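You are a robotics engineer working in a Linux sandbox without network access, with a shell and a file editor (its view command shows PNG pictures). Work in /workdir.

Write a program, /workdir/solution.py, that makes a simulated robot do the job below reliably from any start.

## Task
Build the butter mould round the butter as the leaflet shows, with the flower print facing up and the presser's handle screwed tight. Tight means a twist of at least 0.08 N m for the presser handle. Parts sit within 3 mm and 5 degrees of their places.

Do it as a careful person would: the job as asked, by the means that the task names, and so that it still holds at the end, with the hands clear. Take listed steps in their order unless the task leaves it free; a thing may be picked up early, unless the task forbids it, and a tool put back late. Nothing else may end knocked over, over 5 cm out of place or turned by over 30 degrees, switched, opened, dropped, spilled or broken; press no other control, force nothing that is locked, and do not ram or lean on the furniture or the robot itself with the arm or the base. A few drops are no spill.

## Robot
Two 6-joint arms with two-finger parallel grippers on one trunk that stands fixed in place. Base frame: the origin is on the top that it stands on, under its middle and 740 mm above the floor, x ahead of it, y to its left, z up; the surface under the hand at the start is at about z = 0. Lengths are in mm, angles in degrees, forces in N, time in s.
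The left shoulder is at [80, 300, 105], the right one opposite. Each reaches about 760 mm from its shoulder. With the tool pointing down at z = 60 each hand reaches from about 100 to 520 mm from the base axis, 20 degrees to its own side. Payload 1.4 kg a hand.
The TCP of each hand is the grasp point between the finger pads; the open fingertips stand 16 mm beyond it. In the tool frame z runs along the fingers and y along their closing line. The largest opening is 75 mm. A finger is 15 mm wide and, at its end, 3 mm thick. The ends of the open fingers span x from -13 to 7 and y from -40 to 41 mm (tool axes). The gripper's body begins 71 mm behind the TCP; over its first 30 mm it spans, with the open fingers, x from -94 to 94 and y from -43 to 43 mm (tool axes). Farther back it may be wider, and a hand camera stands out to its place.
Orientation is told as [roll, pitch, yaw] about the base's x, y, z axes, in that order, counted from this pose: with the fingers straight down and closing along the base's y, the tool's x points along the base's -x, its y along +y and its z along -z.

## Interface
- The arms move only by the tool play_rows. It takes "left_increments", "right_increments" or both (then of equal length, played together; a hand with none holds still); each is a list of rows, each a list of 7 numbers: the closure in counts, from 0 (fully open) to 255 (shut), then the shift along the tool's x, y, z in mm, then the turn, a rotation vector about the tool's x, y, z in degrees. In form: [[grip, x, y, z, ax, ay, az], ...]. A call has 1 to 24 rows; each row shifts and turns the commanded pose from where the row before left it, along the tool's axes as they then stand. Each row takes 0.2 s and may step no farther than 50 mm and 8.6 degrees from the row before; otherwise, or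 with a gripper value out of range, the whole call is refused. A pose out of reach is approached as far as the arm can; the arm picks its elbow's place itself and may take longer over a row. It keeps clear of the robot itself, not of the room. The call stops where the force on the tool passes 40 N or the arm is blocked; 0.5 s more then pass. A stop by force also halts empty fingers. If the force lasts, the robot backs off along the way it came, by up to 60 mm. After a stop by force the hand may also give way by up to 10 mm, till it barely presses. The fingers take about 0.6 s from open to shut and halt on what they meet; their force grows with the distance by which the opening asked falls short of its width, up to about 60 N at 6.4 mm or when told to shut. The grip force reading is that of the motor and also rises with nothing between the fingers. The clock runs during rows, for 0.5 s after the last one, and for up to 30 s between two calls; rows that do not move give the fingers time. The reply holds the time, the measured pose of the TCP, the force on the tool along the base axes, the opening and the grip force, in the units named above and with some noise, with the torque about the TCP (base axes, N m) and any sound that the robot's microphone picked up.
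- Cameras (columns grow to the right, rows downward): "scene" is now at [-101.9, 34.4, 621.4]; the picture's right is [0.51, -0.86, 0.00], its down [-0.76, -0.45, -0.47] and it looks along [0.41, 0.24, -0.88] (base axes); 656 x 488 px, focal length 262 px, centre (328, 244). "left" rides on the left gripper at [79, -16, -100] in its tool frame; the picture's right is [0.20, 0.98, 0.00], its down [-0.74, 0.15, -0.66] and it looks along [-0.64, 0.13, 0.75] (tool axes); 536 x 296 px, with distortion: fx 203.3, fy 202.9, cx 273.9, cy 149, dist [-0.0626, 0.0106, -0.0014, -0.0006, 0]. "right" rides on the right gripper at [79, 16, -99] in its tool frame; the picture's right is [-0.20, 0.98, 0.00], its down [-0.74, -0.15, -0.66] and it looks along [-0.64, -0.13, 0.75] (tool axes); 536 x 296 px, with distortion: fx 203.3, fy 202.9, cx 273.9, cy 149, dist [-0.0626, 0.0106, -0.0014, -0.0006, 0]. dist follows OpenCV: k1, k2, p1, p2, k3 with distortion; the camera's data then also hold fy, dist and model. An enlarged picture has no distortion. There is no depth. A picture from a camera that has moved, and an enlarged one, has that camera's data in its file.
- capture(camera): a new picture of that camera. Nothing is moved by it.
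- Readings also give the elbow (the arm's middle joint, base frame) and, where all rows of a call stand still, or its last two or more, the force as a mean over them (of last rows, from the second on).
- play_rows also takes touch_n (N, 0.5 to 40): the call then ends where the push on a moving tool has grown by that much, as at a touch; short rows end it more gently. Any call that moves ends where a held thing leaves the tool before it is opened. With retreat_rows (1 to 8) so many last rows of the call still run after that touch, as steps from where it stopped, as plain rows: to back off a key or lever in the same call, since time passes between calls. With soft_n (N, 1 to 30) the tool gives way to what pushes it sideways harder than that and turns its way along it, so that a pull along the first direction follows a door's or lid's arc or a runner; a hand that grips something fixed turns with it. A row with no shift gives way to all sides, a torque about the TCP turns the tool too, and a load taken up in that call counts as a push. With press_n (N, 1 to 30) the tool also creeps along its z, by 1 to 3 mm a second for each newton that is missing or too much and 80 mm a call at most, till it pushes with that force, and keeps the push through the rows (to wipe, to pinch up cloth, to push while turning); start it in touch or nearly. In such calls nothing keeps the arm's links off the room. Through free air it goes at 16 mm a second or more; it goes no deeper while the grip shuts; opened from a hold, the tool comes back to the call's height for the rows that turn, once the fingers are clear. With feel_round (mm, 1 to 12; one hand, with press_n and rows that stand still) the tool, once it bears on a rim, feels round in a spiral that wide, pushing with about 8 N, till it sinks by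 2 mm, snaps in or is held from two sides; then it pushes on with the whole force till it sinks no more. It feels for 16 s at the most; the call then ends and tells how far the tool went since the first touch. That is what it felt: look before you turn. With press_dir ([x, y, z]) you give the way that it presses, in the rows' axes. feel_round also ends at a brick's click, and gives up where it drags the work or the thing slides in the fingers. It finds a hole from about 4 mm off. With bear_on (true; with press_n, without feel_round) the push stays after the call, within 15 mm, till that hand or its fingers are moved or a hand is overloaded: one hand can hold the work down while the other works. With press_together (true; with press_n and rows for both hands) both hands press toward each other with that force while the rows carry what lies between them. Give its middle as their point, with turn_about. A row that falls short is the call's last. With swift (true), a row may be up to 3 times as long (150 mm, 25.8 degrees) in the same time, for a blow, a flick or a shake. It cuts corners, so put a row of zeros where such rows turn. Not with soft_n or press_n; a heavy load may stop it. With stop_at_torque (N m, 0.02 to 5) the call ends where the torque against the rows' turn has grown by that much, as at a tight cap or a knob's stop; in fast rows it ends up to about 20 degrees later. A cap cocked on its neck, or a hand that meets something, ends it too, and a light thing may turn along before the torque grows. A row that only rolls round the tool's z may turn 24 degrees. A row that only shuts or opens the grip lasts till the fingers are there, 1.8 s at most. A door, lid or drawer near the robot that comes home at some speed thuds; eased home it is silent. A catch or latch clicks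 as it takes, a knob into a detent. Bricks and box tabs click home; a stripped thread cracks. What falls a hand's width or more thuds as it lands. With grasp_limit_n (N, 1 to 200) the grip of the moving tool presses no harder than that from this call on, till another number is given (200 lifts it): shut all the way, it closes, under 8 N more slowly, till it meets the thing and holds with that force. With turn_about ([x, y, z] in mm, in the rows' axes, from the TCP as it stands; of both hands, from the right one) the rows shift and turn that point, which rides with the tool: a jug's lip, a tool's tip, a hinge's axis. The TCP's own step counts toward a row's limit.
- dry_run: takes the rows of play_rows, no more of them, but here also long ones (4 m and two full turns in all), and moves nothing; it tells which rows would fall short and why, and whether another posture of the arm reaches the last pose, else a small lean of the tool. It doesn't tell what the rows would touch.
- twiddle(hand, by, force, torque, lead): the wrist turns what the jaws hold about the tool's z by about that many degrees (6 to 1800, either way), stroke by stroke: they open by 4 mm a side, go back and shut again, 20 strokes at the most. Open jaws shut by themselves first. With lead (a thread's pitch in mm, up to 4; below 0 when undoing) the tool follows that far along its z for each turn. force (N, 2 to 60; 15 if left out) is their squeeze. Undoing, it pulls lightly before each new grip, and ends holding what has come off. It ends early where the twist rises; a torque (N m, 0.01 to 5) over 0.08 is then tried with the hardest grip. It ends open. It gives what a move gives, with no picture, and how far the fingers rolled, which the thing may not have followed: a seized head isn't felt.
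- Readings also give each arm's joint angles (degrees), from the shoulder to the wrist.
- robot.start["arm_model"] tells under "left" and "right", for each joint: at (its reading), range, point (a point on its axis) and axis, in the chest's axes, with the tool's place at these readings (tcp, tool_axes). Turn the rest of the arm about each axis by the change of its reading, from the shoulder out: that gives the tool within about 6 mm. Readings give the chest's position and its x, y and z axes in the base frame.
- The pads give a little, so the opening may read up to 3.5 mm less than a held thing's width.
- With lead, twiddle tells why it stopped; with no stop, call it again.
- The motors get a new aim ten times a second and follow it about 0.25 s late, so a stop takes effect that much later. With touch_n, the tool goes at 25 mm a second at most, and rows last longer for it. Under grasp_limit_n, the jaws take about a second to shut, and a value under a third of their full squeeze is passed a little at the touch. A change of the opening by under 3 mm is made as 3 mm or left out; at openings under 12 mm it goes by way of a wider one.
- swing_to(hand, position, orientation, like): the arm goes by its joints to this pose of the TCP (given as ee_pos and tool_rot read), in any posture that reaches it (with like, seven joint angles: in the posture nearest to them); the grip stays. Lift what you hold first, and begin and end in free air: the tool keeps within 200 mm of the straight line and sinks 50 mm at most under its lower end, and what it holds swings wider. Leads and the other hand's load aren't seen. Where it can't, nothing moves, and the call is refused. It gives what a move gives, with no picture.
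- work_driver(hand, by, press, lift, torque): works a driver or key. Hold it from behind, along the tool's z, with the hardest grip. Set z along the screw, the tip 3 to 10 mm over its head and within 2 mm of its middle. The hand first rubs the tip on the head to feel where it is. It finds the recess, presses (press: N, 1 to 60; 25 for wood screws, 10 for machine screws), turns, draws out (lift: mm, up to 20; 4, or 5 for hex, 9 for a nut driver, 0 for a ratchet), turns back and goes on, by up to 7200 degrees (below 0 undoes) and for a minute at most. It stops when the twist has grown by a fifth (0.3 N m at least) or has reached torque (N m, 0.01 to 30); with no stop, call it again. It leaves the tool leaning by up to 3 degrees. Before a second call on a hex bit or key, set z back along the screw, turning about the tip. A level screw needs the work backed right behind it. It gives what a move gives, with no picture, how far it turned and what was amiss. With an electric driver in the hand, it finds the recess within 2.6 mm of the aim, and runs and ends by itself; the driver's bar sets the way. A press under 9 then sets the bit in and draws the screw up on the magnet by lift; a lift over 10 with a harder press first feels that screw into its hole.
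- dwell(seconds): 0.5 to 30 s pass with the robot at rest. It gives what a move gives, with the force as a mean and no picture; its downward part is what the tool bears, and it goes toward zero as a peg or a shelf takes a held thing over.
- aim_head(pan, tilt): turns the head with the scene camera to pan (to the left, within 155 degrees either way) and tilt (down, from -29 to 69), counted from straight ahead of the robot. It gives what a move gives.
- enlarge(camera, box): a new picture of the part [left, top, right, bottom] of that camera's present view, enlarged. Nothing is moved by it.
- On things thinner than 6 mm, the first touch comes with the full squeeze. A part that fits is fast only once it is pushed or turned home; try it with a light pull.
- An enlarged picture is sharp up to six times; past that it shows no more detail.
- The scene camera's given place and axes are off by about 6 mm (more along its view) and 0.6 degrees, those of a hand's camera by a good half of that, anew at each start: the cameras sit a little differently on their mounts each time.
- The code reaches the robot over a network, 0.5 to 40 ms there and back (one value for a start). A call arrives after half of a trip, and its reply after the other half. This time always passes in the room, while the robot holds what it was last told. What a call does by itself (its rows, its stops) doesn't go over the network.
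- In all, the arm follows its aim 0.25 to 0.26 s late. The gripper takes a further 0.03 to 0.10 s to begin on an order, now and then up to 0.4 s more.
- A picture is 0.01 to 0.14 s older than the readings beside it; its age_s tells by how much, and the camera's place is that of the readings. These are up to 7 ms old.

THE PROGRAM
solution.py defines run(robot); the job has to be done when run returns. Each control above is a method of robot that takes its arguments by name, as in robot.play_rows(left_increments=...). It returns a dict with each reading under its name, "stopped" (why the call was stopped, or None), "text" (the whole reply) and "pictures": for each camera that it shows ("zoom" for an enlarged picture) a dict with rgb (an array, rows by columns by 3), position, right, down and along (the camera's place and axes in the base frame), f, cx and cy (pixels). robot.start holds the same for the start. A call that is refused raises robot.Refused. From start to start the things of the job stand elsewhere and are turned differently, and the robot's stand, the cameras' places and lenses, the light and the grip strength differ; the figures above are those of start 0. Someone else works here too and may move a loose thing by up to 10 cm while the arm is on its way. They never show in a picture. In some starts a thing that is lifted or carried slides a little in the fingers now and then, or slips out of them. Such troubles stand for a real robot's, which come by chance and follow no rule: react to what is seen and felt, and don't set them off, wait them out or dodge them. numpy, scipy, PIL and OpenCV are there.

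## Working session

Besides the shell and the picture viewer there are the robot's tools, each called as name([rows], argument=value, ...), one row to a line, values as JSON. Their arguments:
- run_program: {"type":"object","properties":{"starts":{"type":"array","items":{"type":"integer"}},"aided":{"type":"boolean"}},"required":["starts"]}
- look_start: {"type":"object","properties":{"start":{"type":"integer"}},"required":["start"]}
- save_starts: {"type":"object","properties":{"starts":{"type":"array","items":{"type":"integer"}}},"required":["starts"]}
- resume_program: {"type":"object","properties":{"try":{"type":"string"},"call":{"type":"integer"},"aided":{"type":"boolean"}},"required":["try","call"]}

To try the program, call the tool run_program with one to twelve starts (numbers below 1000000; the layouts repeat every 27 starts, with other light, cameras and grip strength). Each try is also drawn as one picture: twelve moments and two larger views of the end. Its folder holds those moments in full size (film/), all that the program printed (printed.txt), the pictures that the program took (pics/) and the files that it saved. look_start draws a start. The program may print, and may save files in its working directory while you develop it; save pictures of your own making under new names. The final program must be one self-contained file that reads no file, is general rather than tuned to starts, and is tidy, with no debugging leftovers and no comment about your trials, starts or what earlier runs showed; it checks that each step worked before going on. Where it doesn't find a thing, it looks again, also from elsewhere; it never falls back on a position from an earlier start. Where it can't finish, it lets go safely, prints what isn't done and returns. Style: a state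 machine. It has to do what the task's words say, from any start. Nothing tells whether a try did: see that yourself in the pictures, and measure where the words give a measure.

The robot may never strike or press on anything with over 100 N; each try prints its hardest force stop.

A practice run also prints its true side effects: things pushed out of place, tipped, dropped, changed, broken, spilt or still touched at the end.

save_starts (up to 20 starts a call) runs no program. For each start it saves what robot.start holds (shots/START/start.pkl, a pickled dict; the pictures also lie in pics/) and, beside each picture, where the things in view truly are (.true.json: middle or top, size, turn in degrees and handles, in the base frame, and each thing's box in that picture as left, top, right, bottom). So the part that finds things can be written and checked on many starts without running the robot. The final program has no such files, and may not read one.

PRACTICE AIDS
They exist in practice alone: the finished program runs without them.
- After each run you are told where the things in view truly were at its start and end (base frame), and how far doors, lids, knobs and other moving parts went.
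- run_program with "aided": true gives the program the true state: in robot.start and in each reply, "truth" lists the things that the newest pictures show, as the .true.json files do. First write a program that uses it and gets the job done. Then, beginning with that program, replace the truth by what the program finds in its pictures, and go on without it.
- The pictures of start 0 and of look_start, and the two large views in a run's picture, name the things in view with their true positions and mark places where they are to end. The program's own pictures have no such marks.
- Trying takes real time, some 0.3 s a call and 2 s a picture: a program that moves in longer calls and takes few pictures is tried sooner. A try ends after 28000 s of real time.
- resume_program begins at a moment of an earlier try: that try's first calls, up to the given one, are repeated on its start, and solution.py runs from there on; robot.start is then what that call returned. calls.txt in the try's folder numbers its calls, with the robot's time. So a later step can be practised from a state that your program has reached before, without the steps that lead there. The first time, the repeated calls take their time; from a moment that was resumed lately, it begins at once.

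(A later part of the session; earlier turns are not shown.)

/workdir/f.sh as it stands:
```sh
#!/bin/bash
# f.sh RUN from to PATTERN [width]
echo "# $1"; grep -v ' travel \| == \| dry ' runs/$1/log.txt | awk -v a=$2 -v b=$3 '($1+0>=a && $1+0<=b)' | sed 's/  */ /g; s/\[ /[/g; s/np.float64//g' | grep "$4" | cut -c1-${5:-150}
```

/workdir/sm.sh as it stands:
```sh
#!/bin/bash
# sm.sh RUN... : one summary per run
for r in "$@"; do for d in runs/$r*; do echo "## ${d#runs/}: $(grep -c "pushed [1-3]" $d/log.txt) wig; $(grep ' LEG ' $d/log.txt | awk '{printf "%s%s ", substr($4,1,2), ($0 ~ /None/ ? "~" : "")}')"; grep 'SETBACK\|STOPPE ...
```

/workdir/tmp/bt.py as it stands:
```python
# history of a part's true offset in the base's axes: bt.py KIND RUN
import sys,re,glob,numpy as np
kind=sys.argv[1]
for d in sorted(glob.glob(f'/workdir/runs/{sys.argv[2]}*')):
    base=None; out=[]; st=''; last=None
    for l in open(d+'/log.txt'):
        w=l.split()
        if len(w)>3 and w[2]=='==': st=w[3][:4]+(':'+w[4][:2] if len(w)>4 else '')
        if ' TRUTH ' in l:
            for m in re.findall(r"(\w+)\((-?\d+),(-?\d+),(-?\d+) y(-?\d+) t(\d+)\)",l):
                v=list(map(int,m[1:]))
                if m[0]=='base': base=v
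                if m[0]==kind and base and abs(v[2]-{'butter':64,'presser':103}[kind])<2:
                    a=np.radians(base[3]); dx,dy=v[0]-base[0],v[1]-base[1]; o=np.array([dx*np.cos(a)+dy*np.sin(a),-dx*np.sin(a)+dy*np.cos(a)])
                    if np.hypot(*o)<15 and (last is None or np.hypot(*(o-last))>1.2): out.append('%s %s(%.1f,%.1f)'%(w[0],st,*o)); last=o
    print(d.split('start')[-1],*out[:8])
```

run_program(starts=[173,189,191,192,193,197,200,204,209,211,212,214], aided=true)

```text
start 173: the program ran to its end; ended at 1217 s after 923 calls; force stops 0; side effects: none; picture: runs/045_start173/film.png
truly, at the start (base frame, mm): butter mould base middle [297.0, -202.0, 18.0], turned 17.0 degrees; flower print plate middle [91.0, -433.0, 6.0], turned -4.0 degrees; chilled butter block middle [359.0, -631.0, 24.0], turned -25.0 degrees; grooved side board middle [389.0, 41.0, 46.0], turned -126.0 degrees; end board middle [287.0, 57.0, 42.0], turned -36.0 degrees; clamping yoke middle [146.0, 116.0, 21.0], turned 27.0 degrees; grooved side board middle [352.0, 68.0, 46.0], turned -126.0 degrees; end board middle [342.0, 133.0, 42.0], turned -36.0 degrees; clamping yoke middle [408.0, 260.0, 21.0], turned 163.0 degrees; presser plate middle [230.0, -718.0, 15.0], turned 106.0 degrees; presser handle middle [446.0, -436.0, 17.0], turned 177.0 degrees; leaflet middle [583.0, -301.0, 133.0], turned -89.0 degrees; butter saucer middle [347.0, -460.0, 6.0], turned -90.0 degrees; cream crock middle [604.0, 260.0, 97.0], turned -90.0 degrees; board rack middle [352.0, 68.0, 11.0], turned -126.0 degrees; milk setting bowl middle [591.0, -690.0, 42.0], turned -90.0 degrees
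truly, at the end (base frame, mm): butter mould base middle [297.0, -202.0, 18.0], turned 17.0 degrees; chilled butter block middle [297.0, -202.0, 64.0], turned 18.0 degrees; grooved side board middle [288.0, -170.0, 58.0], turned 16.0 degrees; end board middle [237.0, -219.0, 62.0], turned 16.0 degrees; clamping yoke middle [377.0, -178.0, 87.0], turned 16.0 degrees; grooved side board middle [306.0, -232.0, 58.0], turned -164.0 degrees; end board middle [356.0, -184.0, 62.0], turned -164.0 degrees; clamping yoke middle [217.0, -224.0, 87.0], turned 16.0 degrees; presser plate middle [296.0, -201.0, 103.0], turned -165.0 degrees; presser handle middle [296.0, -201.0, 130.0], turned 64.0 degrees
The mould is built and its handle is tight.

start 189: the program ran to its end; ended at 1377 s after 1005 calls; force stops 0; side effects: none; picture: runs/045_start189/film.png
truly, at the start (base frame, mm): butter mould base middle [431.0, 371.0, 18.0], turned -9.0 degrees; flower print plate middle [83.0, 105.0, 6.0], turned -102.0 degrees; chilled butter block middle [480.0, 195.0, 24.0], turned -103.0 degrees; grooved side board middle [220.0, 466.0, 46.0], turned -122.0 degrees; end board middle [118.0, 475.0, 42.0], turned -32.0 degrees; clamping yoke middle [367.0, 770.0, 21.0], turned 70.0 degrees; grooved side board middle [181.0, 490.0, 46.0], turned -122.0 degrees; end board middle [167.0, 554.0, 42.0], turned -32.0 degrees; clamping yoke middle [242.0, 655.0, 21.0], turned -59.0 degrees; presser plate middle [168.0, -52.0, 15.0], turned 24.0 degrees; presser handle middle [343.0, -37.0, 17.0], turned -58.0 degrees; milk setting bowl middle [538.0, -160.0, 42.0], turned -94.0 degrees; butter saucer middle [311.0, 88.0, 6.0], turned -94.0 degrees; leaflet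 middle [682.0, 300.0, 133.0], turned -94.0 degrees; board rack middle [181.0, 490.0, 11.0], turned -122.0 degrees
truly, at the end (base frame, mm): butter mould base middle [431.0, 371.0, 18.0], turned -9.0 degrees; chilled butter block middle [434.0, 370.0, 64.0], turned -10.0 degrees; grooved side board middle [435.0, 403.0, 58.0], turned -9.0 degrees; end board middle [491.0, 361.0, 62.0], turned 171.0 degrees; clamping yoke middle [512.0, 357.0, 87.0], turned 171.0 degrees; grooved side board middle [425.0, 339.0, 58.0], turned 171.0 degrees; end board middle [369.0, 382.0, 62.0], turned -9.0 degrees; clamping yoke middle [349.0, 384.0, 87.0], turned -9.0 degrees; presser plate middle [429.0, 371.0, 103.0], turned 169.0 degrees; presser handle middle [429.0, 371.0, 130.0], turned 67.0 degrees
The mould is built and its handle is tight.

start 191: the program ran to its end; ended at 1153 s after 877 calls; force stops 0; side effects: none; picture: runs/045_start191/film.png
truly, at the start (base frame, mm): butter mould base middle [401.0, 66.0, 18.0], turned -155.0 degrees; flower print plate middle [137.0, -109.0, 6.0], turned 170.0 degrees; chilled butter block middle [338.0, -191.0, 28.0], turned -82.0 degrees; grooved side board middle [368.0, 398.0, 46.0], turned -93.0 degrees; end board middle [274.0, 355.0, 42.0], turned -3.0 degrees; clamping yoke middle [453.0, 494.0, 21.0], turned -172.0 degrees; grooved side board middle [322.0, 400.0, 46.0], turned -93.0 degrees; end board middle [278.0, 449.0, 42.0], turned -3.0 degrees; clamping yoke middle [364.0, 561.0, 21.0], turned 37.0 degrees; presser plate middle [208.0, -382.0, 15.0], turned -151.0 degrees; presser handle middle [374.0, -370.0, 17.0], turned -23.0 degrees; butter saucer middle [338.0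, -191.0, 6.0], turned -82.0 degrees; board rack middle [322.0, 400.0, 11.0], turned -93.0 degrees; milk setting bowl middle [592.0, -390.0, 42.0], turned -92.0 degrees; cream crock middle [642.0, 559.0, 97.0], turned -92.0 degrees
truly, at the end (base frame, mm): butter mould base middle [401.0, 66.0, 18.0], turned -155.0 degrees; chilled butter block middle [400.0, 66.0, 64.0], turned 24.0 degrees; grooved side board middle [414.0, 36.0, 58.0], turned -156.0 degrees; end board middle [457.0, 91.0, 62.0], turned -156.0 degrees; clamping yoke middle [477.0, 100.0, 87.0], turned 24.0 degrees; grooved side board middle [388.0, 95.0, 58.0], turned 24.0 degrees; end board middle [345.0, 41.0, 62.0], turned -156.0 degrees; clamping yoke middle [325.0, 31.0, 87.0], turned -156.0 degrees; presser plate middle [402.0, 66.0, 103.0], turned -157.0 degrees; presser handle middle [402.0, 66.0, 130.0], turned -25.0 degrees
The mould is built and its handle is tight.

start 192: the program ran to its end; ended at 1134 s after 794 calls; force stops 0; side effects: none; picture: runs/045_start192/film.png
truly, at the start (base frame, mm): butter mould base middle [398.0, -45.0, 18.0], turned -11.0 degrees; flower print plate middle [119.0, -172.0, 6.0], turned 173.0 degrees; chilled butter block middle [194.0, 60.0, 24.0], turned 63.0 degrees; grooved side board middle [461.0, 156.0, 46.0], turned -114.0 degrees; end board middle [358.0, 150.0, 42.0], turned -24.0 degrees; clamping yoke middle [418.0, 333.0, 21.0], turned -71.0 degrees; grooved side board middle [419.0, 175.0, 46.0], turned -114.0 degrees; end board middle [396.0, 236.0, 42.0], turned -24.0 degrees; presser plate middle [160.0, -415.0, 15.0], turned 62.0 degrees; presser handle middle [348.0, -429.0, 17.0],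 turned -117.0 degrees; butter saucer middle [333.0, -264.0, 6.0], turned -91.0 degrees; board rack middle [419.0, 175.0, 11.0], turned -114.0 degrees; cream crock middle [606.0, 449.0, 97.0], turned -91.0 degrees; milk setting bowl middle [573.0, -500.0, 42.0], turned -91.0 degrees; leaflet middle [655.0, -58.0, 133.0], turned -92.0 degrees
truly, at the end (base frame, mm): butter mould base middle [398.0, -45.0, 18.0], turned -11.0 degrees; flower print plate middle [399.0, -45.0, 34.0], turned 169.0 degrees; chilled butter block middle [397.0, -45.0, 64.0], turned 170.0 degrees; grooved side board middle [404.0, -13.0, 58.0], turned -11.0 degrees; end board middle [338.0, -33.0, 62.0], turned -11.0 degrees; clamping yoke middle [316.0, -29.0, 87.0], turned 169.0 degrees; grooved side board middle [392.0, -77.0, 58.0], turned 169.0 degrees; end board middle [459.0, -57.0, 62.0], turned -11.0 degrees; clamping yoke middle [479.0, -61.0, 87.0], turned 169.0 degrees; presser plate middle [397.0, -45.0, 103.0], turned 167.0 degrees; presser handle middle [397.0, -45.0, 130.0], turned 107.0 degrees
The mould is built and its handle is tight.

start 193: the program ran to its end; ended at 1095 s after 802 calls; force stops 0; side effects: none; picture: runs/045_start193/film.png
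truly, at the start (base frame, mm): butter mould base middle [300.0, -52.0, 18.0], turned -79.0 degrees; flower print plate middle [125.0, -114.0, 6.0], turned 102.0 degrees; chilled butter block middle [483.0, -107.0, 24.0], turned -139.0 degrees; grooved side board middle [380.0, 219.0, 46.0], turned -74.0 degrees; end board middle [304.0, 149.0, 42.0], turned 16.0 degrees; clamping yoke middle [14.0, 159.0, 21.0], turned 45.0 degrees; grooved side board middle [336.0, 206.0, 46.0], turned -74.0 degrees; end board middle [279.0, 239.0, 42.0], turned 16.0 degrees; clamping yoke middle [306.0, 400.0, 21.0], turned -82.0 degrees; presser plate middle [450.0, -443.0, 15.0], turned 136.0 degrees; presser handle middle [253.0, -307.0, 17.0], turned -124.0 degrees; butter saucer middle [398.0, -287.0, 6.0], turned -81.0 degrees; board rack middle [336.0, 206.0, 11.0], turned -74.0 degrees; cream crock middle [539.0, 464.0, 97.0], turned -81.0 degrees; milk setting bowl middle [675.0, -476.0, 42.0], turned -81.0 degrees; leaflet middle [682.0, 81.0, 133.0], turned -82.0 degrees
truly, at the end (base frame, mm): butter mould base middle [300.0, -52.0, 18.0], turned -79.0 degrees; flower print plate middle [299.0, -53.0, 34.0], turned 101.0 degrees; chilled butter block middle [299.0, -53.0, 64.0], turned -79.0 degrees; grooved side board middle [268.0, -58.0, 58.0], turned 101.0 degrees; end board middle [311.0, -112.0, 62.0], turned -79.0 degrees; clamping yoke middle [315.0, -133.0, 87.0], turned -79.0 degrees; grooved side board middle [331.0, -46.0, 58.0], turned -79.0 degrees; end board middle [288.0, 9.0, 62.0], turned -79.0 degrees; clamping yoke middle [284.0, 29.0, 87.0], turned -79.0 degrees; presser plate middle [299.0, -51.0, 103.0], turned -81.0 degrees; presser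 handle middle [299.0, -51.0, 130.0], turned 68.0 degrees
The mould is built and its handle is tight.

start 197: the program ran to its end; ended at 1174 s after 843 calls; force stops 0; side effects: none; picture: runs/045_start197/film.png
truly, at the start (base frame, mm): butter mould base middle [492.0, 172.0, 18.0], turned -175.0 degrees; flower print plate middle [267.0, 42.0, 6.0], turned -102.0 degrees; chilled butter block middle [192.0, 86.0, 24.0], turned 63.0 degrees; grooved side board middle [461.0, 492.0, 46.0], turned -105.0 degrees; end board middle [360.0, 470.0, 42.0], turned -15.0 degrees; clamping yoke middle [148.0, 438.0, 21.0], turned -141.0 degrees; grooved side board middle [417.0, 504.0, 46.0], turned -105.0 degrees; end board middle [385.0, 561.0, 42.0], turned -15.0 degrees; clamping yoke middle [558.0, 560.0, 21.0], turned 168.0 degrees; presser plate middle [100.0, -71.0, 15.0], turned -11.0 degrees; presser handle middle [265.0, -203.0, 17.0], turned 8.0 degrees; milk setting bowl middle [550.0, -294.0, 42.0], turned -102.0 degrees; board rack middle [417.0, 504.0, 11.0], turned -105.0 degrees; butter saucer middle [359.0, -18.0, 6.0], turned -102.0 degrees
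truly, at the end (base frame, mm): butter mould base middle [492.0, 172.0, 18.0], turned -175.0 degrees; chilled butter block middle [491.0, 172.0, 64.0], turned -174.0 degrees; grooved side board middle [489.0, 205.0, 58.0], turned 5.0 degrees; end board middle [553.0, 178.0, 62.0], turned -176.0 degrees; clamping yoke middle [409.0, 166.0, 87.0], turned -175.0 degrees; grooved side board middle [494.0, 140.0, 58.0], turned -175.0 degrees; end board middle [430.0, 168.0, 62.0], turned -176.0 degrees; clamping yoke middle [575.0, 179.0, 87.0], turned 5.0 degrees; presser plate middle [490.0, 172.0, 103.0], turned 3.0 degrees; presser handle middle [490.0, 172.0, 130.0], turned -86.0 degrees
The mould is built and its handle is tight.

start 200: the program ran to its end; ended at 1093 s after 831 calls; force stops 0; side effects: none; picture: runs/045_start200/film.png
truly, at the start (base frame, mm): butter mould base middle [297.0, -202.0, 18.0], turned 17.0 degrees; flower print plate middle [91.0, -433.0, 6.0], turned -4.0 degrees; chilled butter block middle [359.0, -631.0, 24.0], turned -25.0 degrees; grooved side board middle [389.0, 41.0, 46.0], turned -126.0 degrees; end board middle [287.0, 57.0, 42.0], turned -36.0 degrees; clamping yoke middle [146.0, 116.0, 21.0], turned 27.0 degrees; grooved side board middle [352.0, 68.0, 46.0], turned -126.0 degrees; end board middle [342.0, 133.0, 42.0], turned -36.0 degrees; clamping yoke middle [408.0, 260.0, 21.0], turned 163.0 degrees; presser plate middle [230.0, -718.0, 15.0], turned 106.0 degrees; presser handle middle [446.0, -436.0, 17.0], turned 177.0 degrees; leaflet middle [583.0, -301.0, 133.0], turned -89.0 degrees; butter saucer middle [347.0, -460.0, 6.0], turned -90.0 degrees; cream crock middle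 [604.0, 260.0, 97.0], turned -90.0 degrees; board rack middle [352.0, 68.0, 11.0], turned -126.0 degrees; milk setting bowl middle [591.0, -690.0, 42.0], turned -90.0 degrees
truly, at the end (base frame, mm): butter mould base middle [297.0, -202.0, 18.0], turned 17.0 degrees; chilled butter block middle [296.0, -202.0, 64.0], turned 16.0 degrees; grooved side board middle [288.0, -170.0, 58.0], turned 16.0 degrees; end board middle [238.0, -219.0, 62.0], turned 16.0 degrees; clamping yoke middle [376.0, -178.0, 87.0], turned 16.0 degrees; grooved side board middle [306.0, -232.0, 58.0], turned -164.0 degrees; end board middle [356.0, -183.0, 62.0], turned -164.0 degrees; clamping yoke middle [217.0, -225.0, 87.0], turned 16.0 degrees; presser plate middle [296.0, -202.0, 103.0], turned -165.0 degrees; presser handle middle [296.0, -202.0, 130.0], turned 59.0 degrees
The mould is built and its handle is tight.

start 204: the program ran to its end; ended at 1029 s after 777 calls; force stops 0; side effects: none; picture: runs/045_start204/film.png
truly, at the start (base frame, mm): butter mould base middle [263.0, -75.0, 18.0], turned -23.0 degrees; flower print plate middle [464.0, -65.0, 6.0], turned -87.0 degrees; chilled butter block middle [264.0, -321.0, 24.0], turned 86.0 degrees; grooved side board middle [337.0, 241.0, 46.0], turned -92.0 degrees; end board middle [243.0, 197.0, 42.0], turned -2.0 degrees; clamping yoke middle [99.0, 97.0, 21.0], turned -167.0 degrees; grooved side board middle [291.0, 243.0, 46.0], turned -92.0 degrees; end board middle [246.0, 291.0, 42.0], turned -2.0 degrees; clamping yoke middle [163.0, 221.0, 21.0], turned 27.0 degrees; presser plate middle [338.0, -465.0, 15.0], turned -76.0 degrees; presser handle middle [461.0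, -455.0, 17.0], turned -45.0 degrees; butter saucer middle [413.0, -287.0, 6.0], turned -79.0 degrees; board rack middle [291.0, 243.0, 11.0], turned -92.0 degrees; cream crock middle [528.0, 468.0, 97.0], turned -79.0 degrees; leaflet middle [615.0, 101.0, 133.0], turned -87.0 degrees; milk setting bowl middle [697.0, -467.0, 42.0], turned -79.0 degrees
truly, at the end (base frame, mm): butter mould base middle [263.0, -75.0, 18.0], turned -23.0 degrees; chilled butter block middle [262.0, -74.0, 64.0], turned 156.0 degrees; grooved side board middle [276.0, -45.0, 58.0], turned -23.0 degrees; end board middle [206.0, -51.0, 62.0], turned -24.0 degrees; clamping yoke middle [187.0, -42.0, 87.0], turned 157.0 degrees; grooved side board middle [250.0, -104.0, 58.0], turned 157.0 degrees; end board middle [320.0, -98.0, 62.0], turned -24.0 degrees; clamping yoke middle [339.0, -107.0, 87.0], turned -23.0 degrees; presser plate middle [262.0, -74.0, 103.0], turned -25.0 degrees; presser handle middle [262.0, -74.0, 130.0], turned 95.0 degrees
The mould is built and its handle is tight.

start 209: the program ran to its end; ended at 1173 s after 873 calls; force stops 0; side effects: none; picture: runs/045_start209/film.png
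truly, at the start (base frame, mm): butter mould base middle [423.0, -207.0, 18.0], turned 115.0 degrees; flower print plate middle [204.0, -281.0, 6.0], turned -64.0 degrees; chilled butter block middle [97.0, -459.0, 24.0], turned 80.0 degrees; grooved side board middle [240.0, 48.0, 46.0], turned -96.0 degrees; end board middle [144.0, 11.0, 42.0], turned -6.0 degrees; clamping yoke middle [372.0, 357.0, 21.0], turned 108.0 degrees; grooved side board middle [194.0, 53.0, 46.0], turned -96.0 degrees; end board middle [153.0, 104.0, 42.0], turned -6.0 degrees; clamping yoke middle [415.0, 89.0, 21.0], turned 91.0 degrees; presser plate middle [205.0, -572.0, 15.0], turned 161.0 degrees; presser handle middle [360.0, -616.0, 17.0], turned 158.0 degrees; butter saucer middle [332.0, -444.0, 6.0], turned -94.0 degrees; cream crock middle [633.0, 258.0, 97.0], turned -94.0 degrees; leaflet middle [661.0, -288.0, 133.0], turned -93.0 degrees; board rack middle [194.0, 53.0, 11.0], turned -96.0 degrees; milk setting bowl middle [562.0, -689.0, 42.0], turned -94.0 degrees
truly, at the end (base frame, mm): butter mould base middle [423.0, -207.0, 18.0], turned 114.0 degrees; grooved side board middle [452.0, -193.0, 58.0], turned -66.0 degrees; end board middle [397.0, -150.0, 62.0], turned -66.0 degrees; clamping yoke middle [456.0, -282.0, 87.0], turned 114.0 degrees; grooved side board middle [394.0, -220.0, 58.0], turned 114.0 degrees; end board middle [448.0, -262.0, 62.0], turned -65.0 degrees; clamping yoke middle [388.0, -131.0, 87.0], turned 114.0 degrees; presser plate middle [422.0, -205.0, 103.0], turned -67.0 degrees; presser handle middle [422.0, -205.0, 130.0], turned 97.0 degrees
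The mould is built and its handle is tight.

start 211: the program ran to its end; ended at 1176 s after 854 calls; force stops 0; side effects: none; picture: runs/045_start211/film.png
truly, at the start (base frame, mm): butter mould base middle [400.0, 23.0, 18.0], turned -24.0 degrees; flower print plate middle [169.0, -34.0, 6.0], turned 66.0 degrees; chilled butter block middle [302.0, -450.0, 24.0], turned -4.0 degrees; grooved side board middle [417.0, 279.0, 46.0], turned -103.0 degrees; end board middle [317.0, 254.0, 42.0], turned -13.0 degrees; clamping yoke middle [188.0, 468.0, 21.0], turned -31.0 degrees; grooved side board middle [372.0, 290.0, 46.0], turned -103.0 degrees; end board middle [338.0, 346.0, 42.0], turned -13.0 degrees; clamping yoke middle [332.0, 486.0, 21.0], turned 177.0 degrees; presser plate middle [189.0, -320.0, 15.0], turned -72.0 degrees; presser handle middle [287.0, -364.0, 17.0], turned 173.0 degrees; board rack middle [372.0, 290.0, 11.0], turned -103.0 degrees; butter saucer middle [347.0, -240.0, 6.0], turned -90.0 degrees; milk setting bowl middle [593.0, -469.0, 42.0], turned -90.0 degrees; cream crock middle [599.0, 481.0, 97.0], turned -90.0 degrees; leaflet middle [686.0, -25.0, 133.0], turned -91.0 degrees
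truly, at the end (base frame, mm): butter mould base middle [400.0, 23.0, 18.0], turned -24.0 degrees; chilled butter block middle [398.0, 23.0, 64.0], turned 156.0 degrees; grooved side board middle [412.0, 52.0, 58.0], turned -24.0 degrees; end board middle [456.0, -2.0, 62.0], turned -24.0 degrees; clamping yoke middle [323.0, 57.0, 87.0], turned -24.0 degrees; grooved side board middle [386.0, -7.0, 58.0], turned 156.0 degrees; end board middle [343.0, 48.0, 62.0], turned 156.0 degrees; clamping yoke middle [476.0, -11.0, 87.0], turned -24.0 degrees; presser plate middle [399.0, 24.0, 103.0], turned 155.0 degrees; presser handle middle [399.0, 24.0, 130.0], turned 111.0 degrees
The mould is built and its handle is tight.

start 212: the program ran to its end; ended at 1201 s after 932 calls; force stops 0; side effects: none; picture: runs/045_start212/film.png
truly, at the start (base frame, mm): butter mould base middle [398.0, 187.0, 18.0], turned -19.0 degrees; flower print plate middle [149.0, -6.0, 6.0], turned 99.0 degrees; chilled butter block middle [257.0, -64.0, 24.0], turned -101.0 degrees; grooved side board middle [453.0, 466.0, 46.0], turned -110.0 degrees; end board middle [350.0, 454.0, 42.0], turned -20.0 degrees; clamping yoke middle [524.0, 490.0, 21.0], turned 171.0 degrees; grooved side board middle [409.0, 482.0, 46.0], turned -110.0 degrees; end board middle [383.0, 543.0, 42.0], turned -20.0 degrees; clamping yoke middle [444.0, 745.0, 21.0], turned -63.0 degrees; presser plate middle [53.0, -125.0, 15.0], turned 51.0 degrees; presser handle middle [269.0, -235.0, 17.0], turned -39.0 degrees; milk setting bowl middle [534.0, -302.0, 42.0], turned -102.0 degrees; board rack middle [409.0, 482.0, 11.0], turned -110.0 degrees; butter saucer middle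 [342.0, -27.0, 6.0], turned -102.0 degrees
truly, at the end (base frame, mm): butter mould base middle [398.0, 187.0, 18.0], turned -19.0 degrees; grooved side board middle [408.0, 218.0, 58.0], turned -20.0 degrees; end board middle [339.0, 207.0, 62.0], turned -20.0 degrees; clamping yoke middle [319.0, 216.0, 87.0], turned 160.0 degrees; grooved side board middle [387.0, 157.0, 58.0], turned 160.0 degrees; end board middle [455.0, 166.0, 62.0], turned 160.0 degrees; clamping yoke middle [476.0, 160.0, 87.0], turned -20.0 degrees; presser plate middle [397.0, 188.0, 103.0], turned 159.0 degrees; presser handle middle [397.0, 188.0, 130.0], turned -56.0 degrees
The mould is built and its handle is tight.

start 214: the program ran to its end; ended at 1021 s after 793 calls; force stops 0; side effects: none; picture: runs/045_start214/film.png
truly, at the start (base frame, mm): butter mould base middle [285.0, -239.0, 18.0], turned 162.0 degrees; flower print plate middle [186.0, -416.0, 6.0], turned 94.0 degrees; chilled butter block middle [36.0, -492.0, 24.0], turned 128.0 degrees; grooved side board middle [343.0, 19.0, 46.0], turned -104.0 degrees; end board middle [242.0, -4.0, 42.0], turned -14.0 degrees; clamping yoke middle [452.0, -30.0, 21.0], turned -19.0 degrees; grooved side board middle [298.0, 30.0, 46.0], turned -104.0 degrees; end board middle [265.0, 87.0, 42.0], turned -14.0 degrees; clamping yoke middle [124.0, -69.0, 21.0], turned -169.0 degrees; presser plate middle [200.0, -675.0, 15.0], turned -28.0 degrees; presser handle middle [402.0, -505.0, 17.0], turned -177.0 degrees; leaflet middle [609.0, -269.0, 133.0], turned -99.0 degrees; butter saucer middle [306.0, -461.0, 6.0], turned -97.0 degrees; cream crock middle [642.0, 225.0, 97.0],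 turned -97.0 degrees; board rack middle [298.0, 30.0, 11.0], turned -104.0 degrees; milk setting bowl middle [522.0, -718.0, 42.0], turned -97.0 degrees
truly, at the end (base frame, mm): butter mould base middle [285.0, -239.0, 18.0], turned 162.0 degrees; chilled butter block middle [284.0, -238.0, 64.0], turned 162.0 degrees; grooved side board middle [295.0, -208.0, 58.0], turned -18.0 degrees; end board middle [343.0, -258.0, 62.0], turned -18.0 degrees; clamping yoke middle [206.0, -212.0, 87.0], turned -18.0 degrees; grooved side board middle [274.0, -269.0, 58.0], turned 162.0 degrees; end board middle [226.0, -219.0, 62.0], turned -18.0 degrees; clamping yoke middle [364.0, -264.0, 87.0], turned -18.0 degrees; presser plate middle [284.0, -238.0, 103.0], turned -20.0 degrees; presser handle middle [284.0, -238.0, 130.0], turned 54.0 degrees
The mould is built and its handle is tight.
```

```bash
cd /workdir; cp -r src src_v9; N=7 ./sm.sh 045 | cut -c1-140; python3 tmp/bt.py butter 045 | cut -c1-260; tail -qn1 runs/045*/log.txt | awk '{printf "%s/%s ", $5,$7}'; ./f.sh 045_start189 0 1005 "TRUTH.*butter\|off butter\|ERR check butter" 140 | tail -22
```

```text
## 045_start173: 0 wig; pl bu bu si si~ si en en yo yo pr ha~ ha 
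163 SETBACK the butter does not sit right
186 STOPPED play_rows stopped in row 2 (right hand): the held thing left the tool; the commanded pose is now the measured one
## 045_start189: 6 wig; pl pl pl~ pl~ pl bu si si~ si en en en si yo yo pr ha~ ha ha 
35 STOPPED reach , approached as far as the arm can: row 1 (row 1: the arm would meet the robot's body; short by 4.0 mm and 0.0 de
35 SETBACK the left arm fell short
439 SETBACK the end 2 does not go in
813 SETBACK the handle has come off the stud
## 045_start191: 1 wig; pl pl bu bu si si en si si en yo yo pr ha~ ha 
114 SETBACK the butter does not sit right
137 STOPPED play_rows stopped in row 2 (left hand): the held thing left the tool; the commanded pose is now the measured one
173 SETBACK the butter does not sit right
## 045_start192: 4 wig; pl pl bu si si en en en en yo yo pr ha~ ha 
231 SETBACK the fingers missed the end 1
## 045_start193: 0 wig; pl pl bu bu si si en en si yo yo pr ha~ ha~ ha 
93 STOPPED play_rows stopped in row 3 (right hand): the held thing left the tool; the commanded pose is now the measured one
## 045_start197: 2 wig; pl pl bu si si~ si en en en yo yo pr ha~ ha~ ha 
294 SETBACK the end 2 is not under the hand
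## 045_start200: 0 wig; pl bu si si~ si en en yo yo pr ha~ ha 
## 045_start204: 1 wig; pl pl bu si si si en en yo yo pr ha~ ha 
## 045_start209: 3 wig; pl pl bu bu si si si en en si yo yo~ yo pr ha~ ha 
76 SETBACK the butter is not under the hand
## 045_start211: 2 wig; pl pl bu bu si si en en en yo yo pr ha~ ha 
88 STOPPED play_rows stopped in row 1 (right hand): the held thing left the tool; the commanded pose is now the measured one
284 STOPPED play_rows stopped in row 5 (right hand): the held thing left the tool; the commanded pose is now the measured one
284 SETBACK the right arm stopped: stopped in row 5 (right hand): the held thing left the tool; the commanded pose is now the meas
## 045_start212: 2 wig; pl pl bu bu si si~ si en en~ en en yo yo pr ha~ ha 
122 SETBACK the butter does not sit right
145 STOPPED play_rows stopped in row 3 (left hand): the held thing left the tool; the commanded pose is now the measured one
## 045_start214: 0 wig; pl pl bu si si en en yo yo pr ha~ ha 
173 129 line:bu(-0.3,-1.0) 139 line:bu(-0.7,1.2) 140 line:bu(1.5,1.6) 151 rele:bu(-3.2,-0.1) 204 rele:bu(0.0,0.0)
189 172 line:bu(-0.8,-1.1) 512 stra:si(0.0,0.0) 814 reco:ha(3.0,0.5)
191 91 line:bu(-1.3,-0.5) 102 rele:bu(-2.2,-2.3) 155 line:bu(0.9,-0.4) 161 rele:bu(1.4,-1.8) 721 scre:ha(0.9,-0.4)
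192 89 line:bu(0.0,0.0)
193 111 rele:bu(0.8,-1.2)
197 104 rele:bu(1.0,-0.1)
200 141 rele:bu(-1.0,0.3)
204 98 line:bu(0.0,0.0) 100 line:bu(-0.8,1.8) 104 line:bu(-1.3,0.5)
209 121 rele:bu(0.0,0.0)
211 106 rele:bu(-1.8,-0.8)
212 110 rele:bu(-2.8,-1.0) 158 line:bu(-0.9,-0.3)
214 127 line:bu(2.2,-0.3) 223 push:si(1.0,0.3)
3240.26/365.81 3722.12/467.40 3073.41/338.97 3105.02/366.00 2878.14/306.42 3239.28/398.22 2922.02/325.52 2850.38/345.79 2997.73/328.19 3064.40/336.13 3183.77/360.84 2737.22/302.75  184 207 TRUTH plate(430,370,34 y-9 t0) butter(431,370,64 y-11 t0)
 189 210 ERR check butter [-0.19 -0.1 0.05] tilt 0.10 0
 193 213 ERR check butter [-0.28 -0.05 0.06] tilt 0.18 0
 196 223 off butter [-0.41 0.9 -0.01 -0.01 -0.02 -1.37]
 235 267 TRUTH butter(431,370,64 y-10 t0) side(426,339,59 y171 t0)
 250 279 off butter [-0.37 0.97 -0. -0.02 -0.01 -1.37]
 281 314 off butter [-0.38 0.96 -0. -0.01 -0.01 -1.37]
 330 385 off butter [-0.4 0.85 -0.09 0.01 0.04 -1.47]
 373 433 off butter [-0.33 0.85 -0.05 0. 0.06 -1.44]
 503 641 off butter [-0.4 0.72 -0.17 0.04 0.11 -1.5 ]
 512 660 TRUTH butter(431,371,64 y-9 t0) end(491,362,62 y171 t0) side(426,340,58 y171 t1) end(370,382,62 y-9 t0)
 524 671 off butter [-0.4 0.72 -0.17 0.04 0.11 -1.5 ]
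 580 752 off butter [-0.38 0.68 -0.15 0.05 0.06 -1.49]
 665 873 off butter [-0.38 0.65 -0.17 0.04 0.08 -1.49]
 707 938 off butter [-0.38 0.65 -0.16 0.04 0.08 -1.49]
 737 979 off butter [-0.38 0.65 -0.16 0.04 0.08 -1.5 ]
 814 1093 TRUTH butter(434,371,64 y-10 t0) side(435,403,58 y-9 t0) end(491,362,62 y171 t0) yoke(512,358,87 y171 t0) side(425,339,58 y171 t0)
 820 1102 off butter [-0.39 0.65 -0.17 0.04 0.08 -1.49]
 835 1130 off butter [-0.39 0.65 -0.17 0.04 0.08 -1.49]
 845 1148 TRUTH butter(434,370,64 y-10 t0) yoke(512,358,87 y171 t0) presser(428,373,103 y171 t1) handle(428,373,137 y134 t1)
 849 1152 TRUTH butter(434,371,64 y-10 t0) presser(428,372,104 y170 t2) handle(427,372,138 y105 t2)
1000 1361 TRUTH butter(434,370,64 y-10 t0)
```

```bash
cd /workdir; wc -l src/*.py; ls runs | tail -20
```

```text
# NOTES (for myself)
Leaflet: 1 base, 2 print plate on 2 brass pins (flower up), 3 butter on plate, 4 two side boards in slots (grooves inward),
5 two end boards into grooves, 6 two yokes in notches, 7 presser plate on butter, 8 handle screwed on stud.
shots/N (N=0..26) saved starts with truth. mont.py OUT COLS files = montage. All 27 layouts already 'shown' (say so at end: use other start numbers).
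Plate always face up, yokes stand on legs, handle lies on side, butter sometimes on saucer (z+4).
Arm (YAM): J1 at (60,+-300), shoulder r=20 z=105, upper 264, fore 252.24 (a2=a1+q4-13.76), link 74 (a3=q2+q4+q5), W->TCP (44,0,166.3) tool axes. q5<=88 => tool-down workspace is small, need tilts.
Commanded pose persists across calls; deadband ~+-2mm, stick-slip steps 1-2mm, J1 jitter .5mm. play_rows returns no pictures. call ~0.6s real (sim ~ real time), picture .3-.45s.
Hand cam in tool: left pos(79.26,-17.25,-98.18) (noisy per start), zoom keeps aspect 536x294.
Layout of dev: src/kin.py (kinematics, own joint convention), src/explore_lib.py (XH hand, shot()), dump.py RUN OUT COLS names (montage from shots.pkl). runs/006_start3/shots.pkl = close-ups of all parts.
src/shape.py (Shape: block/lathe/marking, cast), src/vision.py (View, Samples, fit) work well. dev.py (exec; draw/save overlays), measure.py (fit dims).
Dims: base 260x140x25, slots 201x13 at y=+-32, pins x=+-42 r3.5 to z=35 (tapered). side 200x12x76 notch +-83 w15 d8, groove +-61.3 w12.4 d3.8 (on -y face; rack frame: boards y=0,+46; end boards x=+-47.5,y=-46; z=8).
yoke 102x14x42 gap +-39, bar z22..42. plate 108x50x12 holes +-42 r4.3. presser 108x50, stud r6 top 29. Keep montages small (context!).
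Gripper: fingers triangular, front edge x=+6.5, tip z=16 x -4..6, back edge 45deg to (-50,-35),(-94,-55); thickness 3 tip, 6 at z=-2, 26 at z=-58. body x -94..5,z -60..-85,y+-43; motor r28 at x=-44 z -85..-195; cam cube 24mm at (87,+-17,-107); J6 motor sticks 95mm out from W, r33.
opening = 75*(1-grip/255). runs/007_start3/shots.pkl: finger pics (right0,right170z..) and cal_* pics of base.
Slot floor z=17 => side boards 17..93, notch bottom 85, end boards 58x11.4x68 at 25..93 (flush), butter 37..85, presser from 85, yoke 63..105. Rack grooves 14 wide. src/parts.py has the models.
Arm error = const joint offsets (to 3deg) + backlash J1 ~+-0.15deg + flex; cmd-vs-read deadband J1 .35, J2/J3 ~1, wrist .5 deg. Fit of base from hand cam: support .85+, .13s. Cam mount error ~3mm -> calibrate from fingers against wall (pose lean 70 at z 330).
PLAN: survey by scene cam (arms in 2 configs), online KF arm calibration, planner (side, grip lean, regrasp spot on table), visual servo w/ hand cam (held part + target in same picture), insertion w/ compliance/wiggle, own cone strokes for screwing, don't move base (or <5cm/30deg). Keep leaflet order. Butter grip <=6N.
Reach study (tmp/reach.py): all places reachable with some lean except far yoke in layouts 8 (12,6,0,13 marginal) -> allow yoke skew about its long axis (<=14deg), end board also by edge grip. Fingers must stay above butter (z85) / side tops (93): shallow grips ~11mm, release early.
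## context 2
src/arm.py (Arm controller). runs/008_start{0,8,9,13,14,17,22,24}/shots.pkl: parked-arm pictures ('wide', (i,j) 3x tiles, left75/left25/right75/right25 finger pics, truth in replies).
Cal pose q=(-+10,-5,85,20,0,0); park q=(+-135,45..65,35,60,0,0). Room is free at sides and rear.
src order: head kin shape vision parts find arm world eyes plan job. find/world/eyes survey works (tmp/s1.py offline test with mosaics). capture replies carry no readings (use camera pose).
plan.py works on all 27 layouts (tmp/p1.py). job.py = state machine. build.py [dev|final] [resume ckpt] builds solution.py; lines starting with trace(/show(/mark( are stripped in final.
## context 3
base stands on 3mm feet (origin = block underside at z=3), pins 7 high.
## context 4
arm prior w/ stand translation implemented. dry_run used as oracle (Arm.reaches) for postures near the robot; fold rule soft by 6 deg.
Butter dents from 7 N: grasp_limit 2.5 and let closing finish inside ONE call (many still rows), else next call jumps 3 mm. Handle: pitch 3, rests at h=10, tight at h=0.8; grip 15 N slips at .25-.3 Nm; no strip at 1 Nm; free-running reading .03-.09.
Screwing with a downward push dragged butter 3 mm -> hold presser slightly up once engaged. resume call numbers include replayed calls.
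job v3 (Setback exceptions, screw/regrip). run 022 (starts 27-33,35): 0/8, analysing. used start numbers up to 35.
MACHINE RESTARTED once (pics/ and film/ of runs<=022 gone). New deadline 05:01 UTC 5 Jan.
022 findings: butter crushed by grasp_limit closing (use position control instead); note_slid accepted wild fits at low support; check too strict; side boards knocked out (27, 32).
   132 src/arm.py
    49 src/explore_lib.py
   396 src/eyes.py
   120 src/find.py
    86 src/harness.py
     6 src/head.py
   572 src/job.py
   116 src/kin.py
    96 src/parts.py
   379 src/plan.py
   138 src/rummage.py
   181 src/shape.py
   194 src/vision.py
   154 src/world.py
    40 src/x1.py
    40 src/x2.py
    22 src/x3.py
  2721 total
042_start179
042_start180
042_start181
042_start183
042_start184
042_start186
043_start183
044_start183
045_start173
045_start189
045_start191
045_start192
045_start193
045_start197
045_start200
045_start204
045_start209
045_start211
045_start212
045_start214
```

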